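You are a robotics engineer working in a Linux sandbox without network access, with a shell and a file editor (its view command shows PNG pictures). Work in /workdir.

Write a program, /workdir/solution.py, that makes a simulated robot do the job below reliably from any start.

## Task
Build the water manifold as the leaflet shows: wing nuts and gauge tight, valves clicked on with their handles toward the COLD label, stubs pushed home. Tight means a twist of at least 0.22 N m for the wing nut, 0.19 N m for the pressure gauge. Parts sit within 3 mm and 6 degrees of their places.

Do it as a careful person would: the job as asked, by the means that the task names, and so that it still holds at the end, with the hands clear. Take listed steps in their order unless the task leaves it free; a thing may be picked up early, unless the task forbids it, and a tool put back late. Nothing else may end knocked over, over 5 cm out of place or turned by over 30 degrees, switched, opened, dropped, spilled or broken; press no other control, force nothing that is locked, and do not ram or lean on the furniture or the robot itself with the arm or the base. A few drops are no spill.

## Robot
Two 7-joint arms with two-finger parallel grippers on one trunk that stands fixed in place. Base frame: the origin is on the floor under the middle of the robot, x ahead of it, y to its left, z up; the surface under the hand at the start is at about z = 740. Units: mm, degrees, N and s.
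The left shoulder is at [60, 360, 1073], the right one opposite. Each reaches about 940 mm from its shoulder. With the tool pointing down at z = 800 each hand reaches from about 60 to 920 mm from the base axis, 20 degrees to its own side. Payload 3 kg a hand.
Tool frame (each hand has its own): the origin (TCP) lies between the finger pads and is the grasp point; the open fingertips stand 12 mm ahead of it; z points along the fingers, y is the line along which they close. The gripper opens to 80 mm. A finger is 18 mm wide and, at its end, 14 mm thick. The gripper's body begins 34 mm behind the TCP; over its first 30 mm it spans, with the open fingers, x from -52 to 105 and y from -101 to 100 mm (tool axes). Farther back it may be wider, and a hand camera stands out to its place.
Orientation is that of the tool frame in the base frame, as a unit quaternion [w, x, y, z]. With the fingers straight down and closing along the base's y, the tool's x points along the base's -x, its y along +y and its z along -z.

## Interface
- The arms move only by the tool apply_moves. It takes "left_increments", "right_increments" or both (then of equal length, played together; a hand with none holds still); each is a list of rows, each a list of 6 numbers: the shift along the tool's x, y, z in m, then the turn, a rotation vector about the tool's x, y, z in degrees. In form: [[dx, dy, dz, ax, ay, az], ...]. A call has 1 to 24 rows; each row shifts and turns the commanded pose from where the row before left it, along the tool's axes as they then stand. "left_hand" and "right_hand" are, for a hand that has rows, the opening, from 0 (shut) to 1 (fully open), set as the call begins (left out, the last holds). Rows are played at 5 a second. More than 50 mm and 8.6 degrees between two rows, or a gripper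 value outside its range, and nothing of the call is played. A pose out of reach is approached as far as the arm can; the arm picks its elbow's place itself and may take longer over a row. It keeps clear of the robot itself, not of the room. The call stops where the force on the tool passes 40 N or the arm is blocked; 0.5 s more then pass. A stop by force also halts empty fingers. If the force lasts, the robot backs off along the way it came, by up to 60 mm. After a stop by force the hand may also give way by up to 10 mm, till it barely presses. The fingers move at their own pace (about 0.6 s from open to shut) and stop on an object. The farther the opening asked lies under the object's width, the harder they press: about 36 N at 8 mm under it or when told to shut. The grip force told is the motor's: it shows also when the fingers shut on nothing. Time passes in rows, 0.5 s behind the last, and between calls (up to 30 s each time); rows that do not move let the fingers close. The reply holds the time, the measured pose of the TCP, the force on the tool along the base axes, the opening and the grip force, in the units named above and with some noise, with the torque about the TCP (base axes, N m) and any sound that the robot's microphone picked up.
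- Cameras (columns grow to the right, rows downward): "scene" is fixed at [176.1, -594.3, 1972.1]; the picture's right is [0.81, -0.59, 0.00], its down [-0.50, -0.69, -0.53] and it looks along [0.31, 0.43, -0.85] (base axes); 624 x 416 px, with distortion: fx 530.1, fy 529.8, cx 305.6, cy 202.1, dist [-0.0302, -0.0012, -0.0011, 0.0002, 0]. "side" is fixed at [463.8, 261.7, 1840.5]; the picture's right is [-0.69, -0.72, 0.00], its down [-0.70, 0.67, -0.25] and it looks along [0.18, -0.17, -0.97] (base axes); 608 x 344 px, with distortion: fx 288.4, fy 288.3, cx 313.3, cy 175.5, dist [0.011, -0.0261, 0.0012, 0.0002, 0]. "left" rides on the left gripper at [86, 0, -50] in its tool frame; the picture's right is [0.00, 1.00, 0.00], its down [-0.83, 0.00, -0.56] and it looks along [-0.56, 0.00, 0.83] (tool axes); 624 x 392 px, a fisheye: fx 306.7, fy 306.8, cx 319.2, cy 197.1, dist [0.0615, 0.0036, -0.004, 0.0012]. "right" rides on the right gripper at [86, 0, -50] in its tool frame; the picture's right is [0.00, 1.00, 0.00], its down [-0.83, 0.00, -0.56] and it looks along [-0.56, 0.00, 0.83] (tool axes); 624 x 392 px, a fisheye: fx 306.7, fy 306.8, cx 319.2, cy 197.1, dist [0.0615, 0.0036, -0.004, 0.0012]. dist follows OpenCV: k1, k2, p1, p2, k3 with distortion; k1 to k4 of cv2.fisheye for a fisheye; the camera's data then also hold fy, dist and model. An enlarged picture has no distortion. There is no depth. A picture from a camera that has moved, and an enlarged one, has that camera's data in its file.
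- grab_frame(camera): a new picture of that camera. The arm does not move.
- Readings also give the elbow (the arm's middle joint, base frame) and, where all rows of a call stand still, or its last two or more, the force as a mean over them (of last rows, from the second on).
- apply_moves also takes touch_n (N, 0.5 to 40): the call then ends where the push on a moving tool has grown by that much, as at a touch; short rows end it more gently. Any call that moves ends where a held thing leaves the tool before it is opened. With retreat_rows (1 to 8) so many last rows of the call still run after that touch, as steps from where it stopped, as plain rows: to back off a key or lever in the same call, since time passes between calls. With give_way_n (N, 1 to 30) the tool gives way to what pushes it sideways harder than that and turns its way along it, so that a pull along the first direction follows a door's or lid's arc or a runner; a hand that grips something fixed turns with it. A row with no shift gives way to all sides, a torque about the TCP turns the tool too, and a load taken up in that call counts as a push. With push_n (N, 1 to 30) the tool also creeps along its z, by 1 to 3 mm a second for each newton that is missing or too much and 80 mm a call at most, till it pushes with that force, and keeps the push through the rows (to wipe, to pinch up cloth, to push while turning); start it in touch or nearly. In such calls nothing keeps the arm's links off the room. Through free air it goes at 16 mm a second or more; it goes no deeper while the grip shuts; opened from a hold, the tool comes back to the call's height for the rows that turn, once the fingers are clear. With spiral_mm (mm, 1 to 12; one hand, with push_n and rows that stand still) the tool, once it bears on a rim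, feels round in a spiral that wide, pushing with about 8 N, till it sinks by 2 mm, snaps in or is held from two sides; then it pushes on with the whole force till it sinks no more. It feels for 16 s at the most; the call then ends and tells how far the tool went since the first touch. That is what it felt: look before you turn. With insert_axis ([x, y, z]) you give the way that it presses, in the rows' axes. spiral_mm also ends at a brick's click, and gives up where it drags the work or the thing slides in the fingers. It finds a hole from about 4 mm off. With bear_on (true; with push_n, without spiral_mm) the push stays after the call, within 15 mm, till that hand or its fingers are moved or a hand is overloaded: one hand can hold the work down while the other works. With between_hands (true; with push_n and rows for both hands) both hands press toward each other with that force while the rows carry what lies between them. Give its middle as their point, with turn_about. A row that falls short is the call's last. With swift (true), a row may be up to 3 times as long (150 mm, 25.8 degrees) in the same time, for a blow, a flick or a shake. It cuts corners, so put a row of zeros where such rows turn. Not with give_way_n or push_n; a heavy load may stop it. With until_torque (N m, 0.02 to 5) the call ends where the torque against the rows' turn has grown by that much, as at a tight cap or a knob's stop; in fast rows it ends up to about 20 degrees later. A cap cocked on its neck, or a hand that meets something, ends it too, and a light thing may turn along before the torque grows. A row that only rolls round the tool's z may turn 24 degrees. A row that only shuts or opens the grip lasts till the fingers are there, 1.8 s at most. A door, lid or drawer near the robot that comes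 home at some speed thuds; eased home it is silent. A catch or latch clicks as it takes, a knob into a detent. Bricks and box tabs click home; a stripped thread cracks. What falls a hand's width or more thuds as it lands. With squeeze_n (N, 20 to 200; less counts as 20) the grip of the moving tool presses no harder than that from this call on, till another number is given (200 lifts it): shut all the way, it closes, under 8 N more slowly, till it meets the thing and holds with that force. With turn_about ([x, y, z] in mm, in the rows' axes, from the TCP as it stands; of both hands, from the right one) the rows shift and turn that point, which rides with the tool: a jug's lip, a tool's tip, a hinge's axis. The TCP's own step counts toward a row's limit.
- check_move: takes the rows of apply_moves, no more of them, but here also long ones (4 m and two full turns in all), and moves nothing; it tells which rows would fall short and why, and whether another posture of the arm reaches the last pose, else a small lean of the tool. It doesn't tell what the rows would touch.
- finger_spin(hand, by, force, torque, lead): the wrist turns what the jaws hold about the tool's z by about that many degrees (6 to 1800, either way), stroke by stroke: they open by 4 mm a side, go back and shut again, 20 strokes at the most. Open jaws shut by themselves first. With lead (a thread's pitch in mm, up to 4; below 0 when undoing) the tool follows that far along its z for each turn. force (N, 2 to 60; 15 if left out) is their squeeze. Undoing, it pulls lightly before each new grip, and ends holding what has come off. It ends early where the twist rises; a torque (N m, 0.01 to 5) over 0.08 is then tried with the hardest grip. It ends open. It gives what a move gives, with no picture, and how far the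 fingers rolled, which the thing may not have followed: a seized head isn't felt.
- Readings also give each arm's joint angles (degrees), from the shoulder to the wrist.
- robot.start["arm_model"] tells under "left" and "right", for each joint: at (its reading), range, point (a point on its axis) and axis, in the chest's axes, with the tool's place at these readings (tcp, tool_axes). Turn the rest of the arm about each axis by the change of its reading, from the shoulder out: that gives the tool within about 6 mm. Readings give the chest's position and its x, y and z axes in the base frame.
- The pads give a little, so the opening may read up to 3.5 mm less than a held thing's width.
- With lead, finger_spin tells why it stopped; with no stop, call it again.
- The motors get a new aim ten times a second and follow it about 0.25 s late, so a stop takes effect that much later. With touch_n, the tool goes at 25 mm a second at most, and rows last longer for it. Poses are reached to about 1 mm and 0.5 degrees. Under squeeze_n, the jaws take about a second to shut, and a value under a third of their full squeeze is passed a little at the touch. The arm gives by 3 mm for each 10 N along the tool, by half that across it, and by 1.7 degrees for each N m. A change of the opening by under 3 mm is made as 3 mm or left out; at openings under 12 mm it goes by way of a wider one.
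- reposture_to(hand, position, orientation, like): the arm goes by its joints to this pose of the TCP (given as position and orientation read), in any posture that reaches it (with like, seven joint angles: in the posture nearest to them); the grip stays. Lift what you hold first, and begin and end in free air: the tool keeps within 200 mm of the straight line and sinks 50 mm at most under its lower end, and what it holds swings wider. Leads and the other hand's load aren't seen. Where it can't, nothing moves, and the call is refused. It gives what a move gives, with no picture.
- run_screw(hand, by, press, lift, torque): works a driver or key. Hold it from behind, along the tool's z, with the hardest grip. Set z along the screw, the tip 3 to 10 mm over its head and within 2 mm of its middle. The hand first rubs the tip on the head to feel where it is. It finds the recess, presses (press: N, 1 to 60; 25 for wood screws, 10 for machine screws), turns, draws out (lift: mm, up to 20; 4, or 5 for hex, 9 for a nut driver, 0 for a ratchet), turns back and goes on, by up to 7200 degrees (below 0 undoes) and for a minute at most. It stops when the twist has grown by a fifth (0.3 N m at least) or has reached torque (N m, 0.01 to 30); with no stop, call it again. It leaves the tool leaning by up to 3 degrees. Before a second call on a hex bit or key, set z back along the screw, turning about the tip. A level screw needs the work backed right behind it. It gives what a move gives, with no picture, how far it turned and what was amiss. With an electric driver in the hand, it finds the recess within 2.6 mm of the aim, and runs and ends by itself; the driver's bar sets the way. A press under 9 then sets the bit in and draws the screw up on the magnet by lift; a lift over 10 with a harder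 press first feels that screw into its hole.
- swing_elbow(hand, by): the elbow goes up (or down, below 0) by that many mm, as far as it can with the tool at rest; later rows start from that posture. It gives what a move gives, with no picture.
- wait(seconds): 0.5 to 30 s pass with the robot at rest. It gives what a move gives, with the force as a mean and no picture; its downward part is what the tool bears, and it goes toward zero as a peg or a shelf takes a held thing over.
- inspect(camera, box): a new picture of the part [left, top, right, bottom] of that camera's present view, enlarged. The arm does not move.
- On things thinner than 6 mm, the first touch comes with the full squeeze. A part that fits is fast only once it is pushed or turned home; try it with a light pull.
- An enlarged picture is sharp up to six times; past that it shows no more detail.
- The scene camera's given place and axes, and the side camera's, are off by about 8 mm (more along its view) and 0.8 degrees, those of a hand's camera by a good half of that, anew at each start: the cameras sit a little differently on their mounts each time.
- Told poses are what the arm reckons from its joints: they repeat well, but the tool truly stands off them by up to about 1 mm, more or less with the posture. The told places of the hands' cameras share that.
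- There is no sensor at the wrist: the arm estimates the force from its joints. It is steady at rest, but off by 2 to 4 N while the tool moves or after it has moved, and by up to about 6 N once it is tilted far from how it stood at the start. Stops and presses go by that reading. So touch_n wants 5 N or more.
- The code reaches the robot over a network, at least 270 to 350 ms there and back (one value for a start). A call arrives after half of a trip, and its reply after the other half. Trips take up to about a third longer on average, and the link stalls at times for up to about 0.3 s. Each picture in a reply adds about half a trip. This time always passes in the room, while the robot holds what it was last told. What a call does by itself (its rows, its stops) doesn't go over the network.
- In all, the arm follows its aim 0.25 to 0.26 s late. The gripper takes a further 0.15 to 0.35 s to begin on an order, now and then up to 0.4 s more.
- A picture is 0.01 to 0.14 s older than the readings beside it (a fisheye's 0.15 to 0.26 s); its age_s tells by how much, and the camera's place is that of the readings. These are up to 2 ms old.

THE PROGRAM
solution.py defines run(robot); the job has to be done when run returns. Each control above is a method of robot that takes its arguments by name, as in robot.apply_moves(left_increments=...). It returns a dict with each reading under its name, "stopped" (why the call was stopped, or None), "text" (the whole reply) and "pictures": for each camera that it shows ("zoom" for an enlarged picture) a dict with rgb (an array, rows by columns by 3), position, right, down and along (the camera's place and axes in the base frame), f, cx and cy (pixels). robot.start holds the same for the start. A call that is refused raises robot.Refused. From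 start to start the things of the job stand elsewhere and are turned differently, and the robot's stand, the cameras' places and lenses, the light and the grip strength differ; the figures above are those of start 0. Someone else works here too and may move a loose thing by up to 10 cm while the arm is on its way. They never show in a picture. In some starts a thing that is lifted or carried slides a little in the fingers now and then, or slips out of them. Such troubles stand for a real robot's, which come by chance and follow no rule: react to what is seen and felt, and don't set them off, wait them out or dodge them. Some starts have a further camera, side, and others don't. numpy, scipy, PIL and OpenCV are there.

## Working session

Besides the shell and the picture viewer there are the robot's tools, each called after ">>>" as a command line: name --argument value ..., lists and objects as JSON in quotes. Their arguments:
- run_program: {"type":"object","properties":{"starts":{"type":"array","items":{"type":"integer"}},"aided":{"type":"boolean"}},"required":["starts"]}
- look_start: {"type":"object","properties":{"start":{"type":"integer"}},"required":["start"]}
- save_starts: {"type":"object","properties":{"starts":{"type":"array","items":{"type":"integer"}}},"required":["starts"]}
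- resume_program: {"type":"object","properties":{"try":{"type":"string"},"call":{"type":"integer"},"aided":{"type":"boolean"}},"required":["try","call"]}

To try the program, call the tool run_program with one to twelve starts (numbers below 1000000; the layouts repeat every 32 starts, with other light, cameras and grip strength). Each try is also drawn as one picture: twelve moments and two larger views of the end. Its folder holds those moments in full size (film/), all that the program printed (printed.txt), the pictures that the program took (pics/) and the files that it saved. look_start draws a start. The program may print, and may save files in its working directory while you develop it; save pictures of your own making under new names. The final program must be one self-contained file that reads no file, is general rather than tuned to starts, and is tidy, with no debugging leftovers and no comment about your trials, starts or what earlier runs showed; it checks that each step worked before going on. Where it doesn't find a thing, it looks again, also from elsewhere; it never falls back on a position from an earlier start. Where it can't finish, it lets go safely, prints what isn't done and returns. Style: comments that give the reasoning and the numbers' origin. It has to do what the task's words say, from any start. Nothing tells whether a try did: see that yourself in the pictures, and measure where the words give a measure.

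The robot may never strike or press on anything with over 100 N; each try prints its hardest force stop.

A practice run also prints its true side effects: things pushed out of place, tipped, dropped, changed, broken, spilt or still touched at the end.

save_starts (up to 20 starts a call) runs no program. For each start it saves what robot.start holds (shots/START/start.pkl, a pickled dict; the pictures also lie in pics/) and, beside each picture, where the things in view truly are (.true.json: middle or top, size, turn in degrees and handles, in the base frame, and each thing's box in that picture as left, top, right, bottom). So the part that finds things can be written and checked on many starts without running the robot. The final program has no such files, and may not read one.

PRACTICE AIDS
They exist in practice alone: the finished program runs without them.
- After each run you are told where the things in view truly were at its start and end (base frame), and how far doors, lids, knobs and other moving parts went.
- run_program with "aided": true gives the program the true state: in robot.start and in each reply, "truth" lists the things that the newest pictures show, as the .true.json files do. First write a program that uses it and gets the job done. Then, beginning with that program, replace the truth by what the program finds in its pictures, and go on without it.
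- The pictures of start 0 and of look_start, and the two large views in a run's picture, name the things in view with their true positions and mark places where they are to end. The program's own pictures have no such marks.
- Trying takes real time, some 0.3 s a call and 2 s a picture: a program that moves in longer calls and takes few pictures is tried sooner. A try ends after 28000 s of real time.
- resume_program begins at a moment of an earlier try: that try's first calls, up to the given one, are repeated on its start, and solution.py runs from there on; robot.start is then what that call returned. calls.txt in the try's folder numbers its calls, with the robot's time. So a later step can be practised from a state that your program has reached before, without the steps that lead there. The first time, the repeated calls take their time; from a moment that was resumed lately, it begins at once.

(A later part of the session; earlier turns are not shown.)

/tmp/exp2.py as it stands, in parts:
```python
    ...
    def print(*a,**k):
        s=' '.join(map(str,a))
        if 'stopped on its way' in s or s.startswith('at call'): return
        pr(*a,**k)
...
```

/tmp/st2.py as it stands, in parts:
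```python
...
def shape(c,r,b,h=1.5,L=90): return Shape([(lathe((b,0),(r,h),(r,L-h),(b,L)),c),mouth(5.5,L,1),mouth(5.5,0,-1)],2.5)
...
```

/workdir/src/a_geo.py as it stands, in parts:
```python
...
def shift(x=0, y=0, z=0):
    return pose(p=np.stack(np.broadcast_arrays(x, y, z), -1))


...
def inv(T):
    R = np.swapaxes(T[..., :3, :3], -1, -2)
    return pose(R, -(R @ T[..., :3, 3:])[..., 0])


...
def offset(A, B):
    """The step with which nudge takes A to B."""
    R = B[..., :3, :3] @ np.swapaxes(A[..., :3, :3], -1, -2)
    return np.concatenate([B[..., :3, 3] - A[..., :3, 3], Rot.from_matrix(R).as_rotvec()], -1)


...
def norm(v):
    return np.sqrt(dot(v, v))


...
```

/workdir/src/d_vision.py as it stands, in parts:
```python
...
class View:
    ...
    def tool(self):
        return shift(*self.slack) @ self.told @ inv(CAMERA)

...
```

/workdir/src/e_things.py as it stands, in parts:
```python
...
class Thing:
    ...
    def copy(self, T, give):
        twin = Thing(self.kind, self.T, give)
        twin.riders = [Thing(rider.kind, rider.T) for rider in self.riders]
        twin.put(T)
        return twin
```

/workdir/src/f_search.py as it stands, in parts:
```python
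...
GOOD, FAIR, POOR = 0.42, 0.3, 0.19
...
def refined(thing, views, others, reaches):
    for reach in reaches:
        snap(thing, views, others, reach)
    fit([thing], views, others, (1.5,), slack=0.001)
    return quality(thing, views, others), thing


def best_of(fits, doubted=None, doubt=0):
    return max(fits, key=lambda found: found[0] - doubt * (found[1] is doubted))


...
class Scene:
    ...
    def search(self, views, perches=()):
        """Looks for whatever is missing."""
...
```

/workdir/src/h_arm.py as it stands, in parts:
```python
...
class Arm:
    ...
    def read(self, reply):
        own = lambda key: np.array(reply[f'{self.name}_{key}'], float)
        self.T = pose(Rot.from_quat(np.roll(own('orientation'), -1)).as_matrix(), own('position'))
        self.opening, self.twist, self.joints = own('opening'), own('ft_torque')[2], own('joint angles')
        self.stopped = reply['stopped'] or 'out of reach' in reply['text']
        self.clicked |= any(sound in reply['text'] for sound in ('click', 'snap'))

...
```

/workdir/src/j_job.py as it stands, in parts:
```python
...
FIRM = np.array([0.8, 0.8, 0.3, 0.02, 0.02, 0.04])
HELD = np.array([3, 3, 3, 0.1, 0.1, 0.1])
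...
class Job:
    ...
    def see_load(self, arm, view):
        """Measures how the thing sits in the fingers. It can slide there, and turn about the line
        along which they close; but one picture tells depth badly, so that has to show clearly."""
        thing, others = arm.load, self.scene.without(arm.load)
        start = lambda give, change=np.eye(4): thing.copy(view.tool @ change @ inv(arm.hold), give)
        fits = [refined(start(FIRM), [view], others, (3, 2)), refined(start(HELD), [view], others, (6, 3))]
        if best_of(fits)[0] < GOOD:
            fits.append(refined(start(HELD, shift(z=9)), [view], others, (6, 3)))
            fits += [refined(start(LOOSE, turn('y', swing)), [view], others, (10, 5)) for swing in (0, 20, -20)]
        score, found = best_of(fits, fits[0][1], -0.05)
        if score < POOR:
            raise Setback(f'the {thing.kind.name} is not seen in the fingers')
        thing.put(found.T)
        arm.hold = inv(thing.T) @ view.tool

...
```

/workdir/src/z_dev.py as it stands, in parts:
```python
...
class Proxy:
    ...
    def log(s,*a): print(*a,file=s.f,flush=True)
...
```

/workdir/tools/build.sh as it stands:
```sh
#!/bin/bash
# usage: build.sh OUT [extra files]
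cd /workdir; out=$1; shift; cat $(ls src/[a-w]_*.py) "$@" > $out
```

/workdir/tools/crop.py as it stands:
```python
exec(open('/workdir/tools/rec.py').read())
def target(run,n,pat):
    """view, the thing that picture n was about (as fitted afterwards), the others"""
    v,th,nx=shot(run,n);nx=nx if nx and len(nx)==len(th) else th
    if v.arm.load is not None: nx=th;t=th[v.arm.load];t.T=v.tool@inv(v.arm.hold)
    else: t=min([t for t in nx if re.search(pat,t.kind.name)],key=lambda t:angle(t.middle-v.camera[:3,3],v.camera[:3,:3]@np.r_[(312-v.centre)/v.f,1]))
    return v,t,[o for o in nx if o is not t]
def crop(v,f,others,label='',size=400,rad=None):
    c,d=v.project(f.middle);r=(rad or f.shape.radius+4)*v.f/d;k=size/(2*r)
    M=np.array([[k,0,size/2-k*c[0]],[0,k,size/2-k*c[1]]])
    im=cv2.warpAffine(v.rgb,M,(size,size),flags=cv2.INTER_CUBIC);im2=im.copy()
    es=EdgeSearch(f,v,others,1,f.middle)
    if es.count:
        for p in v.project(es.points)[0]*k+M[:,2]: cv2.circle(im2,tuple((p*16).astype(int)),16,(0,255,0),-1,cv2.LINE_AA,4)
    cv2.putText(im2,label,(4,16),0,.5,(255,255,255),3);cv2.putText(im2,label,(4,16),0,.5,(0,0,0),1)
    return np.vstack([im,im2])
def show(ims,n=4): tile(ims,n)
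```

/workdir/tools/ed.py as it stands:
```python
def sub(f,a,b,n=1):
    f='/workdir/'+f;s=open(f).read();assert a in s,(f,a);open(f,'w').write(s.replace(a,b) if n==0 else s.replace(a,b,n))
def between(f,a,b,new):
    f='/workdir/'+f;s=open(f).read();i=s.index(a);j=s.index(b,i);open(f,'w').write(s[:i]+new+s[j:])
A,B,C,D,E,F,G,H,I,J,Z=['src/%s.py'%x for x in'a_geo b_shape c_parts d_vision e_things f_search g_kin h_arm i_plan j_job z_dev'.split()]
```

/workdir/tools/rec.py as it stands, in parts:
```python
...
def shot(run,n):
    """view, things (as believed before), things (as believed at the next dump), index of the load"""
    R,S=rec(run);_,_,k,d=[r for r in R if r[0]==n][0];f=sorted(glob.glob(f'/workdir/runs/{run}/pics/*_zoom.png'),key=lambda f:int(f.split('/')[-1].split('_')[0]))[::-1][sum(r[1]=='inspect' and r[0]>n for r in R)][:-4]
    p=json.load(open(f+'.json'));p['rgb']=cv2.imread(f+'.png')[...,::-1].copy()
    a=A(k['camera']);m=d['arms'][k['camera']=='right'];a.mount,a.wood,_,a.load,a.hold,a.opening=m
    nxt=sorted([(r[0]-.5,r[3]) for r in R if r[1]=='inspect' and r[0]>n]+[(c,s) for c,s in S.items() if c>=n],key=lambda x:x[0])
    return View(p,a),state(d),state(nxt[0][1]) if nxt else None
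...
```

```bash
cd /workdir && d=runs/037_start179; sed -n '60,82p;1455,1490p' $d/log.txt | cut -c1-230; ls -t /tmp/*.py | head -5
```

```text
      fit hot manifold (6, 3) q 0.18 e 0.00 [ -3.1  -1.6  -0.3   0.1 -11.6  -0.6]
      fit hot manifold (6, 3) q 0.55 e 0.00 [ 0.  -0.   0.5  0.   0.1 -0. ]
      fit hot manifold (6, 3) q 0.55 e 0.00 [-0.2 -0.4  0.5  0.   0.1  0. ]
#28 cpu 1.0 t 87.0 r n6 d47 a1 {'touch_n': 8, 'hand': 0.28} p [859.  -73.2 785.9] F [-1.4  0.2 -0.9] Mz -0.02 o 22.9 q [22, 70, -3, 57, -23, 28, -133] right joints allow a turn about the tool's z of: [280.0, -80.0]
#29 cpu 0.0 t 88.4 r n1 d0 a0 {'hand': 0.0} p [858.9 -73.1 785.8] F [-1.7  0.3 -1. ] Mz -0.02 o 12.2 q [22, 70, -3, 57, -23, 28, -133] right joints allow a turn about the tool's z of: [280.0, -80.0]
== carry @29 t 88  right hot manifold at [863.6 -36.5 761.5] lean 30/30 to [699.9  -1.7 763.9] hot manifold cost 9.6
#30 cpu 0.1 t 91.1 r n9 d239 a10  p [702.7 -50.4 881.6] F [-0.9  0.1 -6.4] Mz 0.24 o 12.2 q [31, 35, -8, 107, -34, 13, -127] right joints allow a turn about the tool's z of: [310.0, -100.0]
#31 cpu 0.0 pic right [30, 4, 418, 392]
== see_load @31 t 91 right 
      fit hot manifold (3, 2) q 0.65 e 0.00 [ 0.2 -0.5 -0.9 -1.2 -0.3 -0.2]
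      fit hot manifold (6, 3) q 0.65 e 0.00 [ 0.2 -0.5 -0.9 -1.2 -0.3 -0.2]
== insert @31 t 91 right hot manifold at [700.6 -14.1 856.1] lean 30/30 to [699.9  -1.7 763.9] hot manifold cost 9.6
== line_up @31 t 91 right hot manifold
#32 cpu 0.3 pic right [125, 3, 513, 391]
== see_load @32 t 91 right 
      fit hot manifold (3, 2) q 0.60 e 0.00 [ 0.  -0.   0.2  0.2  0.1 -0.1]
      fit hot manifold (6, 3) q 0.60 e 0.00 [ 0.1 -0.   0.3  0.2  0.1 -0.1]
      fit board (6, 3) q 0.45 e 0.61 [ 0.4  0.2  0.4  0.1  0.1 -0.1]
#33 cpu 0.4 t 96.1 r n4 d53 a1 {'touch_n': 8} p [703.6 -50.9 829.5] F [-1.1  1.  -1.7] Mz 0.03 o 0.0 q [32, 42, -9, 105, -34, 7, -123] right joints allow a turn about the tool's z of: [310.0, -100.0] stopped in row 4 (right hand):
!! SETBACK the hot manifold met something over its seat
== free_hand @33 t 96 left
#34 cpu 0.1 t 97.3 l n2 d0 a0  p [ 420.   559.8 1050. ] F [-0.4 -0.1  0.7] Mz 0.01 o 80.0 q [-10, -23, -18, 145, -8, 58, -22] left joints allow a turn about the tool's z of: [230.0, -150.0]
== free_hand @34 t 97 right
      fit blue stub (6, 3) q 0.53 e 0.00 [-0.3  0.   0.3 -0.6 -0.5 -3.7]
      fit board (3,) q 0.42 e 0.59 [ 0.3  0.2 -0.1 -0.2  0.1 -0. ]
      fit blue valve (2,) q 0.65 e 0.00 [ 0.6 -0.1  0.4 -0.   0.3  0.3]
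#665 cpu 1.0 t 1573.9 r n16 d32 a0 {'touch_n': 8} p [617.1  18.4 941.4] F [-0.3  0.4 -0.4] Mz 0.06 o 14.5 q [38, 30, -5, 96, 4, 56, 58] right joints allow a turn about the tool's z of: [70.0, -290.0] stopped in row 4 (right hand):
#666 cpu 0.0 t 1575.8 r n16 d32 a0 {'touch_n': 14} p [617.2  18.4 941.3] F [-1.4 -0.7 -0.2] Mz 0.06 o 14.5 q [38, 30, -4, 95, 4, 56, 58] right joints allow a turn about the tool's z of: [70.0, -290.0] stopped in row 5 (right hand)
#667 cpu 0.0 t 1593.3 r n1 d0 a0 {'push_n': 12, 'spiral_mm': 4, 'insert_axis': [-0.03, 0.01, 1.0]} p [619.9  16.  939.4] F [1.2 1.1 4.8] Mz 0.21 o 14.8 q [37, 30, -4, 96, 5, 55, 57] right joints allow a turn about the tool's z of:
#668 cpu 0.0 t 1594.3 r n1 d0 a0  p [619.8  15.9 939.4] F [0.7 0.8 5.3] Mz 0.22 o 14.8 q [37, 30, -4, 96, 5, 55, 57] right joints allow a turn about the tool's z of: [70.0, -290.0]
#669 cpu 0.0 t 1595.7 r n3 d3 a1 {'touch_n': 8} p [616.9  17.  939.3] F [ 1.6 -0.2  5. ] Mz 0.12 o 14.8 q [37, 30, -4, 96, 4, 56, 58] right joints allow a turn about the tool's z of: [70.0, -290.0]
== line_up @669 t 1596 right cold stub 2
#670 cpu 0.0 pic right [173, 64, 467, 358]
== see_load @670 t 1596 right 
      fit blue stub (3, 2) q 0.57 e 0.00 [ 1.3 -0.1  0.2  1.1  0.   0.8]
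      fit blue stub (6, 3) q 0.56 e 0.00 [ 1.4 -0.2  0.2  1.1  0.   2.2]
      fit board (3,) q 0.42 e 0.60 [ 0.1  0.3  0.1 -0.2 -0.   0. ]
      fit blue valve (2,) q 0.65 e 0.00 [ 0.4 -0.5  0.4  0.5  0.  -0.4]
#671 cpu 0.9 t 1598.7 r n16 d32 a1 {'touch_n': 8} p [615.2  18.  939. ] F [-0.4 -0.4  0.8] Mz 0.15 o 14.8 q [38, 30, -4, 96, 4, 56, 59] right joints allow a turn about the tool's z of: [80.0, -300.0] stopped in row 4 (right hand):
#672 cpu 0.0 t 1601.0 r n16 d30 a0 {'touch_n': 14} p [614.8  18.3 938.7] F [0.  0.7 1. ] Mz 0.12 o 14.8 q [38, 30, -4, 96, 4, 56, 59] right joints allow a turn about the tool's z of: [80.0, -300.0] stopped in row 7 (right hand): t
#673 cpu 0.0 t 1618.4 r n1 d0 a0 {'push_n': 12, 'spiral_mm': 4, 'insert_axis': [-0.02, 0.02, 1.0]} p [611.2  20.6 936.3] F [ 0.1 -0.7  7.7] Mz 0.05 o 14.8 q [38, 30, -4, 96, 3, 55, 60] right joints allow a turn about the tool's z 
#674 cpu 0.0 t 1619.4 r n1 d3 a0  p [610.8  20.2 936.5] F [1.9 0.1 2.4] Mz 0.06 o 14.8 q [38, 30, -4, 96, 3, 55, 60] right joints allow a turn about the tool's z of: [80.0, -300.0]
#675 cpu 0.0 t 1620.8 r n3 d5 a1 {'touch_n': 8} p [614.1  17.9 936.9] F [-0.2  0.7  2.4] Mz 0.04 o 14.8 q [38, 30, -4, 96, 4, 56, 59] right joints allow a turn about the tool's z of: [80.0, -300.0]
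== line_up @675 t 1621 right cold stub 2
#676 cpu 0.0 pic right [175, 69, 468, 363]
== see_load @676 t 1621 right 
      fit blue stub (3, 2) q 0.53 e 0.00 [-0.5 -0.5 -0.3 -2.7 -2.2  0.4]
      fit blue stub (6, 3) q 0.58 e 0.00 [ 1.  -1.2  2.1 -0.6  1.6  5.5]
      fit board (3,) q 0.42 e 0.60 [-0.1  0.1  0.1 -0.1  0.   0. ]
      fit blue valve (2,) q 0.65 e 0.00 [ 0.2 -0.5  0.3  0.7 -0.1 -0.6]
#677 cpu 1.0 t 1623.9 r n16 d31 a2 {'touch_n': 8} p [613.7  18.4 936.9] F [ 0.8 -0.3 -1. ] Mz 0.01 o 14.8 q [38, 29, -4, 98, 3, 54, 60] right joints allow a turn about the tool's z of: [80.0, -300.0] stopped in row 4 (right hand):
#678 cpu 0.0 t 1626.0 r n16 d30 a0 {'touch_n': 14} p [613.8  19.2 936.5] F [-0.8 -0.1 -0.1] Mz -0.04 o 14.8 q [38, 29, -4, 98, 3, 53, 60] right joints allow a turn about the tool's z of: [80.0, -300.0] stopped in row 6 (right hand
#679 cpu 0.0 t 1643.4 r n1 d0 a0 {'push_n': 12, 'spiral_mm': 4, 'insert_axis': [-0.0, 0.0, 1.0]} p [614.1  15.9 935.6] F [2.7 1.5 6.8] Mz 0.10 o 15.1 q [38, 29, -4, 99, 3, 52, 60] right joints allow a turn about the tool's z of: [
#680 cpu 0.0 t 1644.5 r n1 d2 a0  p [613.7  15.8 935.7] F [2.6 2.  4.8] Mz 0.09 o 15.1 q [38, 29, -4, 99, 3, 52, 60] right joints allow a turn about the tool's z of: [80.0, -300.0]
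!! SETBACK the cold stub 2 does not go in
== free_hand @680 t 1644 left
#681 cpu 0.0 t 1645.9 l n1 d0 a0 {'hand': 0.55} p [ 419.8  559.8 1050.1] F [0.4 0.3 0.5] Mz 0.09 o 43.5 q [-11, -23, -18, 145, -8, 57, -23] left joints allow a turn about the tool's z of: [230.0, -150.0]
#682 cpu 0.0 t 1647.1 l n2 d0 a0  p [ 419.8  559.9 1050. ] F [0.3 0.2 0.6] Mz 0.06 o 43.5 q [-11, -23, -18, 145, -8, 57, -23] left joints allow a turn about the tool's z of: [230.0, -150.0]
== free_hand @682 t 1647 right
/tmp/lib_19719.py
/tmp/nn.py
/tmp/lib_19664.py
/tmp/sl.py
/tmp/exp3.py
```

```bash
cd /workdir && cat /tmp/sl.py; d=runs/037_start179; sed -n '1425,1456p' $d/log.txt | cut -c1-200
```

```text
exec(open('/workdir/tools/crop.py').read())
ims=[]
for run,n in[('037_start179',661),('037_start179',662),('037_start179',664),('037_start181',44)]:
    v,th,nx=shot(run,n);t=th[v.arm.load];o=[x for x in th if x is not t];T0=v.tool@inv(v.arm.hold);best=None
    for slide in(0,5,10,15,20):
        T=shift(z=-slide)@T0;q,f=refined(t.copy(T,HELD),[v],o,(6,3));print(n,slide,'q %.2f'%q,offset(T0@shift(*t.shape.middle),f.T@shift(*t.shape.middle))*[1,1,1,57,57,57])
        if not best or q>best[0]: best=q,f
    ims.append(crop(v,best[1],o,'',500))
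show(ims)
      fit board (6, 3) q 0.38 e 0.58 [ 0.3  0.1 -0.2 -0.2 -0.   0. ]
      fit red stub (5, 2) q 0.74 e 0.00 [-0.8  0.   2.4 -0.2 -0.9  2.5]
== advance @655 t 1550 
== pick @655 t 1550  right blue stub at [ 713.9 -357.3  793.6] lean 5/5 to [615.2  17.2 827.7] cold stub 2 cost 1.3
#656 cpu 1.0 t 1555.7 r n16 d428 a40 {'hand': 1.0} p [ 713.6 -356.7  877.2] F [-0.6  0.4 -0.6] Mz 0.02 o 80.0 q [12, 34, -14, 100, 15, 52, 40] right joints allow a turn about the tool's z of: [100.0, 
== see_loose @656 t 1556 right 
#657 cpu 0.0 pic right [187, 70, 452, 334]
      fit blue stub (10, 5) q 0.65 e 0.00 [-0.4  0.3  1.8 -0.5 -0.3 16.7]
      fit blue stub (6, 3) q 0.64 e 0.00 [ 0.5 -0.7  0.7 -0.1 -0.  -5. ]
      fit blue stub (6, 3) q 0.63 e 0.00 [ 0.1 -0.4  0.7 -0.1 -0.   8.7]
#658 cpu 0.3 t 1561.0 r n6 d47 a3 {'touch_n': 8, 'hand': 0.32} p [ 714.7 -356.5  830.7] F [-0.3 -0.9 -0.2] Mz 0.15 o 25.2 q [12, 39, -13, 100, 18, 46, 42] right joints allow a turn about the tool's z 
#659 cpu 0.0 t 1562.4 r n1 d0 a0 {'hand': 0.0} p [ 714.7 -356.6  830.7] F [-0.2 -0.9 -0.2] Mz 0.15 o 15.1 q [12, 39, -13, 100, 18, 46, 42] right joints allow a turn about the tool's z of: [90.0, -290.
== carry @659 t 1562  right blue stub at [ 714.  -357.7  794. ] lean 5/5 to [615.2  17.2 827.7] cold stub 2 cost 0.7
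#660 cpu 0.0 t 1566.6 r n16 d502 a27  p [615.2  18.5 957.3] F [ 0.3 -1.2 -1. ] Mz 0.22 o 14.5 q [36, 29, -4, 94, 7, 60, 56] right joints allow a turn about the tool's z of: [70.0, -290.0]
#661 cpu 0.0 pic right [162, 77, 476, 392]
== see_load @661 t 1567 right 
      fit blue stub (3, 2) q 0.46 e 0.00 [-1.6  1.1 -0.4  0.8  1.8  0.6]
      fit blue stub (6, 3) q 0.51 e 0.00 [-2.5  1.6 -2.2  0.9  2.2 -4.2]
== insert @661 t 1567 right blue stub at [612.9  19.3 918.1] lean 5/5 to [615.2  17.2 827.7] cold stub 2 cost 0.7
== line_up @661 t 1567 right cold stub 2
#662 cpu 0.1 pic right [125, 3, 513, 391]
== see_load @662 t 1567 right 
      fit blue stub (3, 2) q 0.53 e 0.00 [-0.1 -0.  -0.1  0.6  0.6  1.4]
      fit blue stub (6, 3) q 0.54 e 0.00 [ 1.8 -1.1 -3.   0.9  1.9 -3.1]
      fit board (6, 3) q 0.41 e 0.56 [ 0.1  0.5 -0.1 -0.3  0.2 -0.2]
#663 cpu 1.2 t 1570.9 r n3 d19 a3 {'touch_n': 8} p [616.9  18.6 941.3] F [-0.9 -0.6  3.8] Mz 0.01 o 14.5 q [38, 30, -5, 95, 4, 56, 58] right joints allow a turn about the tool's z of: [70.0, -290.0]
== line_up @663 t 1571 right cold stub 2
#664 cpu 0.0 pic right [172, 64, 465, 356]
== see_load @664 t 1571 right 
      fit blue stub (3, 2) q 0.54 e 0.00 [ 0.2 -0.2 -0.1 -0.2 -0.   0.8]
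      fit blue stub (6, 3) q 0.53 e 0.00 [-0.3  0.   0.3 -0.6 -0.5 -3.7]
      fit board (3,) q 0.42 e 0.59 [ 0.3  0.2 -0.1 -0.2  0.1 -0. ]
```

```bash
cd /workdir && python3 - <<'EOF'
exec(open('tools/ed.py').read())
sub(J,'''        fits = [refined(start(FIRM), [view], others, (3, 2)), refined(start(HELD), [view], others, (6, 3))]
        if best_of(fits)[0] < GOOD:
            fits.append(refined(start(HELD, shift(z=9)), [view], others, (6, 3)))
''','''        fits = [refined(start(FIRM), [view], others, (3, 2))]
        fits += [refined(start(HELD, shift(z=slide)), [view], others, (6, 3)) for slide in (0, 9)]
        if best_of(fits)[0] < GOOD:
''')
EOF
cat src/f_search.py; cat tools/crop.py
```

```text
# ---------------------------------------------------------------------------------------------
# Finding things whose place is not known
# ---------------------------------------------------------------------------------------------

CELL, LAYER, LAYERS = 5, 8, 13
PERCHES = (18, 26, 52)      # the heights of the board, the rack and a seated manifold
# The quality of a fit: a true one mostly lies above GOOD, and seldom below FAIR; a false one below POOR.
GOOD, FAIR, POOR = 0.42, 0.3, 0.19
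# The same for the edges alone, where a picture shows too little of a thing to judge its colours.
SHARP, BLUNT = 0.5, 0.35


class Evidence:
    """A grid over the bench that holds, for each colour, the share of views that see it there.
    On a real surface all views agree. What the known things account for is left out."""

    x, y = np.arange(250, 1200, CELL), np.arange(-750, 750, CELL)

    def __init__(self, views, known):
        self.share = np.zeros((SEAM + 1, LAYERS, len(self.x), len(self.y)), np.float32)
        weights = np.full(self.share.shape[1:], 0.02, np.float32)
        for view in views:
            maps = view.maps / np.float32(255)
            for thing in known:
                if view.shows(thing.middle, thing.shape.radius):
                    for corners, colour in thing.shape.pieces:
                        # Something may lie on a thing, but the leaflet is printed in all colours.
                        for c in range(SEAM + 1) if thing.kind is LEAFLET else {colour, WOOD, SEAM} - {UNSURE}:
                            view.paint(maps[c], apply(thing.T, corners), int(c == WOOD), 3)
            blur = CELL / 3 * view.f / (view.camera[2, 3] - TABLE)
            maps = [cv2.GaussianBlur(m, (0, 0), blur) for m in maps]
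            for k in range(LAYERS):
                points = np.stack(np.broadcast_arrays(self.x[:, None], self.y, TABLE + LAYER * k), -1)
                uv, _ = view.project(points)
                weight = sample(view.free, uv) * unit(view.camera[:3, 3] - points)[..., 2] ** 2
                weights[k] += weight
                for c, m in enumerate(maps):
                    self.share[c, k] += weight * sample(m, uv)
        self.share /= weights
        self.relief = Relief([thing for thing in known if thing.kind is not LEAFLET])

    def sweep(self, kind, bench, focus=None):
        """For each place on the bench where the colours bear a kind of thing out, the likeliest
        place first, a few clearly different poses. If the thing has been lost, focus tells about
        where; it may then lie on other things too."""
        pad = int(kind.shape.radius / CELL) + 6
        share = np.pad(self.share * bench(self.x[:, None], self.y), ((0, 0), (0, 0), (pad, pad), (pad, pad)))
        nx, ny = self.share.shape[2:]

        def agreement(T, colour, points):
            total = np.zeros((nx, ny), np.float32)
            for i, j, k in (apply(T, points) / [CELL, CELL, LAYER]).round().astype(int) + [pad, pad, 0]:
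                total += share[colour, min(k, LAYERS - 1), i:i + nx, j:j + ny]
            return total / len(points)

        step = min(15, np.degrees(1.6 * CELL / kind.shape.radius))
        poses, scores, lifts = [], [], kind.lifts + PERCHES * bool(kind.pinches and focus is not None)
        best = np.zeros((nx, ny), np.float32)
        cells = np.stack(np.broadcast_arrays(self.x[:, None], self.y), -1)
        heights = self.relief.height(cells, int(kind.shape.radius / 2)) - TABLE
        for rest in kind.rests + kind.leans:
            groups, ring = probes(kind.shape, rest)
            yaws = np.arange(0, 360 / len(kind.twins) if abs(rest[2, 2]) > 0.99 else 360, step)
            # The leaflet stands facing its reader.
            for lift, yaw in itertools.product(lifts, range(-30, 31, 2) if kind is LEAFLET else yaws):
                T = shift(z=lift) @ turn('z', yaw)
                poses.append(T @ rest)
                inside = np.prod([agreement(T, *group) for group in groups], 0) ** (1 / len(groups))
                around = 1 - agreement(T, SEAM, ring) if groups[0][0] == SEAM else agreement(T, WOOD, ring)
                score = np.clip(inside * around, 0, 1) * (lift in kind.lifts or heights > lift - 4)
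                best = np.maximum(best, score)
                scores.append(np.uint8(255 * score))
        if focus is not None:
            best *= 1 + np.exp(-(norm(cells - focus[:2]) / 120) ** 2)
        peaks = np.argwhere((best == cv2.dilate(best, np.ones((7, 7)))) & (best > 0.1))
        for i, j in sorted(peaks, key=lambda peak: -best[tuple(peak)]):
            rows, columns = slice(max(i - 2, 0), i + 3), slice(max(j - 2, 0), j + 3)
            near = np.array([score[rows, columns] for score in scores]) / 255
            a, b = np.unravel_index(near.reshape(len(near), -1).argmax(1), near.shape[1:])
            starts = shift(self.x[rows][a], self.y[columns][b], TABLE) @ np.array(poses)
            yield distinct(kind, starts, near.max((1, 2)))

    def bench(self):
        """A test of whether places lie on the bench: the least rectangle round the largest
        stretch of wood. The floor beyond it is grey, like the straps and nuts."""
        wood = cv2.morphologyEx(np.uint8(self.share[WOOD, 0] > 0.7), cv2.MORPH_OPEN, np.ones((9, 9)))
        _, labels, sizes, _ = cv2.connectedComponentsWithStats(wood)
        i, j = np.nonzero(labels == 1 + sizes[1:, cv2.CC_STAT_AREA].argmax())
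        middle, size, slant = cv2.minAreaRect(np.float32(np.c_[self.x[i], self.y[j]]))
        into = inv(shift(*middle) @ turn('z', slant))

        def on_bench(x, y, margin=0):
            points = apply(into, np.stack(np.broadcast_arrays(x, y, 0), -1))
            return (np.abs(points[..., :2]) < np.array(size) / 2 - margin).all(-1)
        return on_bench


def probes(shape, rest):
    """For each colour, points at which a resting shape shows it from above; and a ring round the
    shape that must be clear. A thing of bare wood shows only by its edges."""
    sky = rest[2, :3] * 1e4
    points = apply(rest, shape.skin - 1.5 * shape.normal)
    seen = (shape.normal @ rest[2, :3] > -0.1) & ~shape.hides(shape.skin + 0.5 * shape.normal, sky)
    seen &= points[:, 2] < LAYER * LAYERS
    colours = [c for c in range(BRASS, SEAM) if (seen & (shape.colour == c)).sum() > 8]
    groups = [(c, points[seen & (shape.colour == c)][:60 // len(colours)]) for c in colours]
    if not groups:
        edge = shape.edge[shape.outline(sky)[0]]
        edge = apply(rest, edge[~shape.hides(edge, sky)])
        groups = [(SEAM, edge[::1 + len(edge) // 100])]
    rim = apply(rest, shape.corners)[:, None, :2] + lathe((7 if colours else 15, 0), sides=8)[:, :2]
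    hull = ConvexHull(rim.reshape(-1, 2))
    rim = hull.points[np.r_[hull.vertices, hull.vertices[0]]]
    along = np.r_[0, np.cumsum(norm(np.diff(rim, axis=0)))]
    ring = np.transpose([np.interp(np.arange(30) / 30 * along[-1], along, c) for c in rim.T])
    inner = np.vstack([points for _, points in groups])
    gap, nearest = cKDTree(inner[:, :2]).query(ring)
    return groups, np.c_[ring, inner[nearest, 2]][gap < 45]


def distinct(kind, poses, scores):
    """The best few poses; each that is taken counts against those that lie as it does."""
    marks = apply(poses[:, None] @ kind.twins, kind.shape.skin[:30])
    kept, worth = [], scores.copy()
    while len(kept) < 4 and worth.max() > 0.5 * scores.max():
        k = worth.argmax()
        kept.append(poses[k])
        worth[norm(poses[:, 2, :3] - poses[k, 2, :3]) < 0.1] *= 0.75
        worth[norm(marks - marks[k, 0]).max(2).min(1) < 12] = 0
    return kept


def likeness(thing, views, others=()):
    """The share of the thing's visible skin that has the right colour in the pictures."""
    shape, shares = thing.shape, []
    for colour in set(shape.colour) - {UNSURE}:
        chosen = np.flatnonzero(shape.colour == colour)[:120]
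        points, right, total = apply(thing.T, shape.skin[chosen]), 0, 0
        for view in views:
            if view.shows(thing.middle, shape.radius):
                eye, uv = view.camera[:3, 3], view.project(points)[0][None]
                weight = (unit(eye - points) * (shape.normal[chosen] @ thing.T[:3, :3].T)).sum(1)
                weight = np.maximum(weight, 0) * in_sight(points, thing, view, [*thing.riders, *others])
                right, total = right + weight @ view.share(colour, uv)[0], total + weight.sum()
        # A pose gains nothing by hiding a colour that the pictures do not show.
        shares.append((right + 0.4) / (total + 2))
    return np.prod(shares) ** (1 / len(shares))


def quality(thing, views, others):
    return edge_score(thing, views, others) * likeness(thing, views, others) ** 0.5


def levelled(thing):
    """The pose of the plain rest that the thing is closest to, if it is close to any."""
    kind, level = thing.kind, Thing(thing.kind, thing.T)
    spin = kind.righting(thing.T)
    level.budge(np.r_[0, 0, 0, spin])
    T = min((kind.grounded(level.T, TABLE + lift) for lift in kind.lifts),
            key=lambda T: abs(T[2, 3] - level.T[2, 3]))
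    if np.degrees(norm(spin)) < (12 if kind.round else 40) and level.T[2, 3] - T[2, 3] < 8:
        return T


def gap_to(thing, others, inset=0):
    """How far points on or under the thing's skin are from the nearest of the others."""
    points = apply(thing.T, (thing.shape.skin - inset * thing.shape.normal)[:300])
    return np.min([np.full(len(points), 50)] + [
        other.shape.distance(apply(inv(other.T), points)) for other in others
        if norm(other.middle - thing.middle) < other.shape.radius + thing.shape.radius + 10], 0)


def plausibility(thing, others):
    """1 for a pose in which the thing is borne up on all sides of its middle and sinks into nothing."""
    points = apply(thing.T, thing.shape.skin[:300])
    gaps = np.minimum(gap_to(thing, others), points[:, 2] - TABLE)
    sides = (points - thing.middle) @ turn('z', range(0, 360, 45))[:, :3, 0].T > -4
    hover = np.where(sides, gaps[:, None], np.inf).min(0).max()
    # Stubs stand in holes of the rack.
    depth = -np.minimum(gap_to(thing, [other for other in others if other.kind is not RACK]), points[:, 2] - TABLE)
    return 1 - 0.6 * max(ramp(hover, 5, 10), ramp(np.sort(depth)[-3], 2.5, 6))


def refined(thing, views, others, reaches):
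    for reach in reaches:
        snap(thing, views, others, reach)
    fit([thing], views, others, (1.5,), slack=0.001)
    return quality(thing, views, others), thing


def best_of(fits, doubted=None, doubt=0):
    return max(fits, key=lambda found: found[0] - doubt * (found[1] is doubted))


def settle(like, starts, views, others):
    """The quality of the best fit from these starting poses, and a copy of the thing at that fit."""
    give = LOOSE if like.kind.pinches else FLAT
    fits = []
    for T in starts:
        fits.append(refined(like.copy(T, give), views, others, (10, 5)))
        if fits[-1][0] > GOOD:
            break
    score, thing = best_of(fits)
    if score < POOR or give is FLAT:
        return score, thing
    fits += [refined(like.copy(thing.T @ double, give), views, others, (6, 3)) for double in like.kind.doubles]
    score, thing = best_of([(score * plausibility(thing, others), thing) for score, thing in fits])
    # Height and lean are what pictures from above tell worst, so a plain rest is preferred,
    # the more so with nothing near to lean on.
    rests = map(levelled, dict.fromkeys([thing, best_of(fits)[1], Thing(like.kind, starts[0])]))
    flats = [refined(like.copy(T, FLAT), views, others, (6, 3)) for T in rests if T is not None]
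    return best_of([(score, thing)] + flats, thing, 0.15 if gap_to(thing, others).min() > 4 else 0.04)


def candidates(kind, count, places, views, known):
    """Fits of a kind of thing at the places of a sweep, till count of them are good."""
    found = []
    for starts in itertools.islice(places, count + 5):
        others = known + [thing for score, thing in found if score > GOOD]
        found.append(settle(Thing(kind, starts[0]), starts, views, others))
        if sum(score > GOOD for score, _ in found) == count:
            break
    return found


def shifted(thing, views):
    """Poses within 110 mm at which the colours best bear out a thing and its riders."""
    parts, marks = [thing, *thing.riders], []
    for part in parts:
        points = apply(part.T, part.shape.skin + part.shape.normal)
        bare = (part.shape.normal @ part.T[2, :3] > 0.5) & np.isin(part.shape.colour, [RED, BLUE, BLACK, GREY])
        for other in parts:
            bare[bare] = ~other.shape.hides(apply(inv(other.T), points[bare]), other.T[2, :3] * 1e4)
        marks.append(np.c_[points, part.shape.colour][bare][:40])
    marks = np.vstack(marks)
    x, y, yaw = np.reshape(np.meshgrid(range(-110, 111, 7), range(-110, 111, 7), range(-40, 41, 4)), (3, -1))
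    moves = shift(x, y) @ shift(*thing.middle) @ turn('z', yaw) @ shift(*-thing.middle)
    scores = np.zeros(len(moves))
    for colour in set(marks[:, 3]):
        points = apply(moves, marks[marks[:, 3] == colour, :3][::3])
        scores += sum(view.share(int(colour), view.project(points)[0]).mean(1) for view in views) ** 0.5
    return distinct(thing.kind, moves @ thing.T, scores)


def rack_under(stubs):
    """The rack is as good as invisible, but the stubs stand along its middle from end to end."""
    a, b = max(itertools.combinations([stub.middle for stub in stubs], 2), key=lambda ends: norm(ends[0] - ends[1]))
    return Thing(RACK, shift(*(a + b)[:2] / 2, TABLE) @ turn('z', heading(a - b)), FLAT)


class Scene:
    """All that is known to be on the bench."""

    # Large and colourful things come first: once known, they no longer pass for the plainer ones.
    ORDER = [[BOARD, *MANIFOLD.values(), LEAFLET], [PEG_BOARD, STAND, *STUB.values()],
             [*VALVE.values(), STRAP, GAUGE], [NUT]]

    def __init__(self):
        self.things, self.bench = [], None
        self.failed = []        # the tool's poses at grips that led to nothing

    def begin(self, views):
        """From the first views, by which the cameras' mounts are measured too."""
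        evidence = Evidence(views, [])
        self.bench = evidence.bench()
        marks = [Thing(kind, starts[0], FLAT) for kind in (BOARD, *MANIFOLD.values())
                 for starts in itertools.islice(evidence.sweep(kind, self.bench), 1)]
        fit(marks, views, reaches=(12, 9, 5, 3), calibrate=True)
        self.search(views)
        rough = self.of(LEAFLET, RACK)
        fit(self.without(*rough), views, rough, (3, 2, 1), calibrate=True)

    def update(self, views, focus):
        """Looks anew for whatever is not clearly where it was."""
        if self.of(BOARD):
            self.follow_board(views)
        doubted = []
        for thing in self.loose() + self.of(PEG_BOARD, STAND):
            score, found = settle(thing, [thing.T], views, self.without(thing))
            thing.put(found.T)
            if score < GOOD:
                self.things.remove(thing)
                doubted.append((score, thing))
        self.search(views, focus, doubted)

    def follow(self, thing, view):
        """Fits a loose thing to a close view, in which it may have rolled away; False if it is not
        seen. A search in one picture is easily misled, so its find has to be good; a poor fit will
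        do only just where the thing was expected."""
        others = self.without(thing)
        score, found = settle(thing, [thing.T], [view], others)
        if score < GOOD:
            places = Evidence([view], others).sweep(thing.kind, self.bench, thing.middle)
            fits = candidates(thing.kind, 1, places, [view], others)
            score, found = best_of([(score, found)] + [each for each in fits if each[0] > GOOD])
        expected = norm(found.middle - thing.middle) < 3 and angle(found.T[:3, 2], thing.T[:3, 2]) < 6
        if score < (POOR if expected else FAIR):
            return False
        thing.put(found.T)
        return True

    def follow_board(self, views, give=FLAT):
        """Fits the board and all that is on it to the views; False if it is not seen."""
        board = self.board
        others = self.without(board, *board.riders)
        level = shift(*board.T[:2, 3], TABLE) @ turn('z', heading(board.T[:3, 0]))
        found = refined(board.copy(level, give), views, others, (6, 3) if give is FLAT else (3,))[1]
        if edge_score(found, views, others) < SHARP and give is FLAT:
            found = best_of([refined(board.copy(T, FLAT), views, others, (10, 5))
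                             for T in [found.T, *shifted(board, views)]])[1]
        if edge_score(found, views, others) < BLUNT:
            return False
        board.put(found.T)
        return True

    @property
    def board(self):
        return self.of(BOARD)[0]

    def loose(self):
        fitted = [rider for thing in self.things for rider in thing.riders]
        return [thing for thing in self.without(*fitted) if thing.kind.pinches]

    def of(self, *kinds):
        return [thing for thing in self.things if thing.kind in kinds]

    def without(self, *things):
        return [thing for thing in self.things if thing not in things]

    def distrust(self, tools):
        """The cost of tool poses like one that has failed; after two failures it is endless."""
        failures = sum(norm((tools - failed)[:, :3] * [30, 30, 30, 1]).max(1) < 12 for failed in self.failed)
        return np.where(failures < 2, 3 * failures, np.inf)

    def missing(self):
        return [kind for kinds in self.ORDER for kind in kinds if len(self.of(kind)) < kind.count]

    def search(self, views, focus=None, doubted=()):
        """Looks for whatever is missing. The doubted fits stand unless better ones turn up."""
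        for kinds in self.ORDER:
            kinds = [kind for kind in kinds if kind in self.missing()]
            evidence = Evidence(views, self.things) if kinds else None
            found = [(score, thing) for score, thing in doubted if thing.kind in kinds]
            for kind in kinds:
                places = evidence.sweep(kind, self.bench, focus)
                found += candidates(kind, kind.count - len(self.of(kind)), places, views, self.things)
            for score, thing in sorted(found, key=lambda found: -found[0]):
                # The leaflet's print spoils its score, but nothing else is like it.
                believed = score > POOR or thing.kind is LEAFLET
                apart = (gap_to(thing, self.without(*self.of(RACK)), 2) < 0).mean() < 0.2
                if believed and apart and thing.kind in self.missing():
                    self.things.append(thing)
        racked = [stub for stub in self.of(*STUB.values()) if 45 < stub.middle[2] - TABLE < 62]
        if len(racked) == 5:
            self.things = self.without(*self.of(RACK)) + [rack_under(racked)]
exec(open('/workdir/tools/rec.py').read())
def target(run,n,pat):
    """view, the thing that picture n was about (as fitted afterwards), the others"""
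    v,th,nx=shot(run,n);nx=nx if nx and len(nx)==len(th) else th
    if v.arm.load is not None: nx=th;t=th[v.arm.load];t.T=v.tool@inv(v.arm.hold)
    else: t=min([t for t in nx if re.search(pat,t.kind.name)],key=lambda t:angle(t.middle-v.camera[:3,3],v.camera[:3,:3]@np.r_[(312-v.centre)/v.f,1]))
    return v,t,[o for o in nx if o is not t]
def crop(v,f,others,label='',size=400,rad=None):
    c,d=v.project(f.middle);r=(rad or f.shape.radius+4)*v.f/d;k=size/(2*r)
    M=np.array([[k,0,size/2-k*c[0]],[0,k,size/2-k*c[1]]])
    im=cv2.warpAffine(v.rgb,M,(size,size),flags=cv2.INTER_CUBIC);im2=im.copy()
    es=EdgeSearch(f,v,others,1,f.middle)
    if es.count:
        for p in v.project(es.points)[0]*k+M[:,2]: cv2.circle(im2,tuple((p*16).astype(int)),16,(0,255,0),-1,cv2.LINE_AA,4)
    cv2.putText(im2,label,(4,16),0,.5,(255,255,255),3);cv2.putText(im2,label,(4,16),0,.5,(0,0,0),1)
    return np.vstack([im,im2])
def show(ims,n=4): tile(ims,n)
```

```bash
cd /workdir && cat tools/rec.py | head -40; cat > /tmp/sl2.py <<'EOF'
exec(open('/workdir/tools/crop.py').read())
run=sys.argv[1]
L=open(f'/workdir/runs/{run}/log.txt').read().split('\n')
ns=[int(re.search(r'@(\d+)',l)[1]) for l in L if l.startswith('== see_load')]
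bad=0
for n in ns:
    try: v,th,nx=shot(run,n)
    except Exception as e: continue
    if v.arm.load is None: continue
    t=th[v.arm.load];o=[x for x in th if x is not t]
    start=lambda give,change=np.eye(4): t.copy(v.tool@change@inv(v.arm.hold),give)
    fits=[refined(start(FIRM),[v],o,(3,2))]+[refined(start(HELD,shift(z=s)),[v],o,(6,3)) for s in (0,9)]
    a=best_of(fits[:2],fits[0][1],-0.05);b=best_of(fits,fits[0][1],-0.05)
    if a[1] is not b[1]:
        m=shift(*t.shape.middle);d=offset(a[1].T@m,b[1].T@m)
        if norm(d[:3])>0.7: print(run,n,t.kind.name,['%.2f'%f[0] for f in fits],(d*[1,1,1,57,57,57]).round(1),'from start',offset(start(FIRM).T@m,b[1].T@m)[:3].round(1),flush=True)
print(run,len(ns),'done')
EOF
nproc; for r in 179 160 172 181; do (timeout 500 python3 /tmp/sl2.py 037_start$r > /tmp/sl2_$r.txt 2>&1 &) ; done; sleep 100; cat /tmp/sl2_*.txt
```

```text
import sys;ARGS=sys.argv[1:];sys.argv=sys.argv[:1]
exec(open('/workdir/tools/fake.py').read())
_R={}
def rec(run):
    if run not in _R: _R[run]=pickle.load(open(f'/workdir/runs/{run}/rec.pkl','rb'))
    return _R[run]
def state(d):
    th=[Thing(KINDS[n],T,g) for n,T,g in d['things']];b=[t for t in th if t.kind is BOARD]
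    for i,f in d['seats']:
        if i is not None: b[0].riders.append(th[i])
    return th
def shot(run,n):
    """view, things (as believed before), things (as believed at the next dump), index of the load"""
    R,S=rec(run);_,_,k,d=[r for r in R if r[0]==n][0];f=sorted(glob.glob(f'/workdir/runs/{run}/pics/*_zoom.png'),key=lambda f:int(f.split('/')[-1].split('_')[0]))[::-1][sum(r[1]=='inspect' and r[0]>n for r in R)][:-4]
    p=json.load(open(f+'.json'));p['rgb']=cv2.imread(f+'.png')[...,::-1].copy()
    a=A(k['camera']);m=d['arms'][k['camera']=='right'];a.mount,a.wood,_,a.load,a.hold,a.opening=m
    nxt=sorted([(r[0]-.5,r[3]) for r in R if r[1]=='inspect' and r[0]>n]+[(c,s) for c,s in S.items() if c>=n],key=lambda x:x[0])
    return View(p,a),state(d),state(nxt[0][1]) if nxt else None
def pics(run,pat):
    """picture numbers whose following log lines match"""
    out=[];n=None;ctx=''
    for l in open(f'/workdir/runs/{run}/log.txt'):
        if l.startswith('==') and not l.startswith('== see_load'): ctx=l
        if l.startswith('#') and ' pic ' in l: n=int(l.split()[0][1:]);c=ctx
        elif n and l.startswith('      fit') and re.search(pat,c+l,re.S): out.append((n,c.split()[1],l.split('fit ')[1].split(' (')[0]));n=None
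    return out
import re
def job_at(run,call):
    R=Fake(int(run.split('start')[1])%32,0);R.start=pickle.load(open(f'/workdir/runs/{run}/start.pkl','rb'));J=Job(R);d=rec(run)[1][call]
    th=J.scene.things=[Thing(KINDS[n],T,g) for n,T,g in d['things']];J.surveys=d['surveys']
    for x,(i,fast) in zip(sum(J.steps,[]),d['seats']):
        x.fast=fast
        if i is not None: x.thing=th[i];J.scene.board.riders.append(th[i])
    for a,(a.mount,a.wood,a.aim,i,a.hold,a.opening) in zip(J.arms,d['arms']): a.load=None if i is None else th[i]
    into,size=d['bench']
    J.scene.bench=lambda x,y,margin=0:(np.abs(apply(into,np.stack(np.broadcast_arrays(x,y,0),-1))[...,:2])<np.array(size)/2-margin).all(-1)
    return J
2
Traceback (most recent call last):
  File "/tmp/sl2.py", line 2, in <module>
    run=sys.argv[1]
        ~~~~~~~~^^^
IndexError: list index out of range
Traceback (most recent call last):
  File "/tmp/sl2.py", line 2, in <module>
    run=sys.argv[1]
        ~~~~~~~~^^^
IndexError: list index out of range
Traceback (most recent call last):
  File "/tmp/sl2.py", line 2, in <module>
    run=sys.argv[1]
        ~~~~~~~~^^^
IndexError: list index out of range
Traceback (most recent call last):
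  File "/tmp/sl2.py", line 2, in <module>
    run=sys.argv[1]
        ~~~~~~~~^^^
IndexError: list index out of range
```

```bash
cd /workdir && sed -i 's/run=sys.argv\[1\]/run=ARGS[0]/' /tmp/sl2.py; time (for r in 179 160; do timeout 200 python3 /tmp/sl2.py 037_start$r > /tmp/sl2_$r.txt 2>&1 & done; wait); cat /tmp/sl2_179.txt /tmp/sl2_160.txt
```

```text
037_start179 661 blue stub ['0.46', '0.50', '0.69'] [ 0.1 -0.1 -9.8 -0.2 -0.6 -0.5] from start [ -0.8   0.6 -10.2]
037_start179 662 blue stub ['0.50', '0.53', '0.67'] [ 1.5 -0.8 -7.9 -1.7 -2.6 -1.2] from start [ 1.8 -1.1 -8.2]
037_start179 664 blue stub ['0.51', '0.53', '0.71'] [ 1.7 -1.  -7.8 -1.7 -2.8 -4.2] from start [ 2.6 -1.7 -8.3]
037_start179 670 blue stub ['0.54', '0.55', '0.73'] [ 0.7 -0.4 -5.9 -2.  -3.   1.8] from start [ 2.6 -0.8 -6. ]
037_start179 676 blue stub ['0.50', '0.55', '0.71'] [-0.9  0.2 -4.3 -2.2 -4.4 -0.7] from start [ 1.1 -1.5 -4.1]
037_start179 67 done
037_start160 62 done
real	0m13.697s
user	0m22.723s
sys	0m0.448s
```

```bash
cd /workdir && sed -i 's/^CAP_SETBACKS,CAP_T,RESUME=.*/CAP_SETBACKS,CAP_T,RESUME=14,3600,None/' src/z_dev.py && tools/build.sh solution.py src/z_dev.py && python3 -c "import ast;ast.parse(open('solution.py').read())" && tail -3 solution.py | cut -c1-100 && grep -c "^def experiment" solution.py; df -h /workdir | tail -1; du -sh runs; free -g | head -2
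```

```text
    except Exception: traceback.print_exc(file=R.f);print(traceback.format_exc()[-600:])
    pickle.dump((R.rec,states),open('rec.pkl','wb'))
    print('end t %.0f calls %d setbacks %d done %d/17'%(R.t,R.n,count[0],sum(x.done for x in sum(J.s
0
/dev/vda        252G  7.2G   75G   9% /
4.9G	runs
               total        used        free      shared  buff/cache   available
Mem:               3           0           3           0           0           3
```

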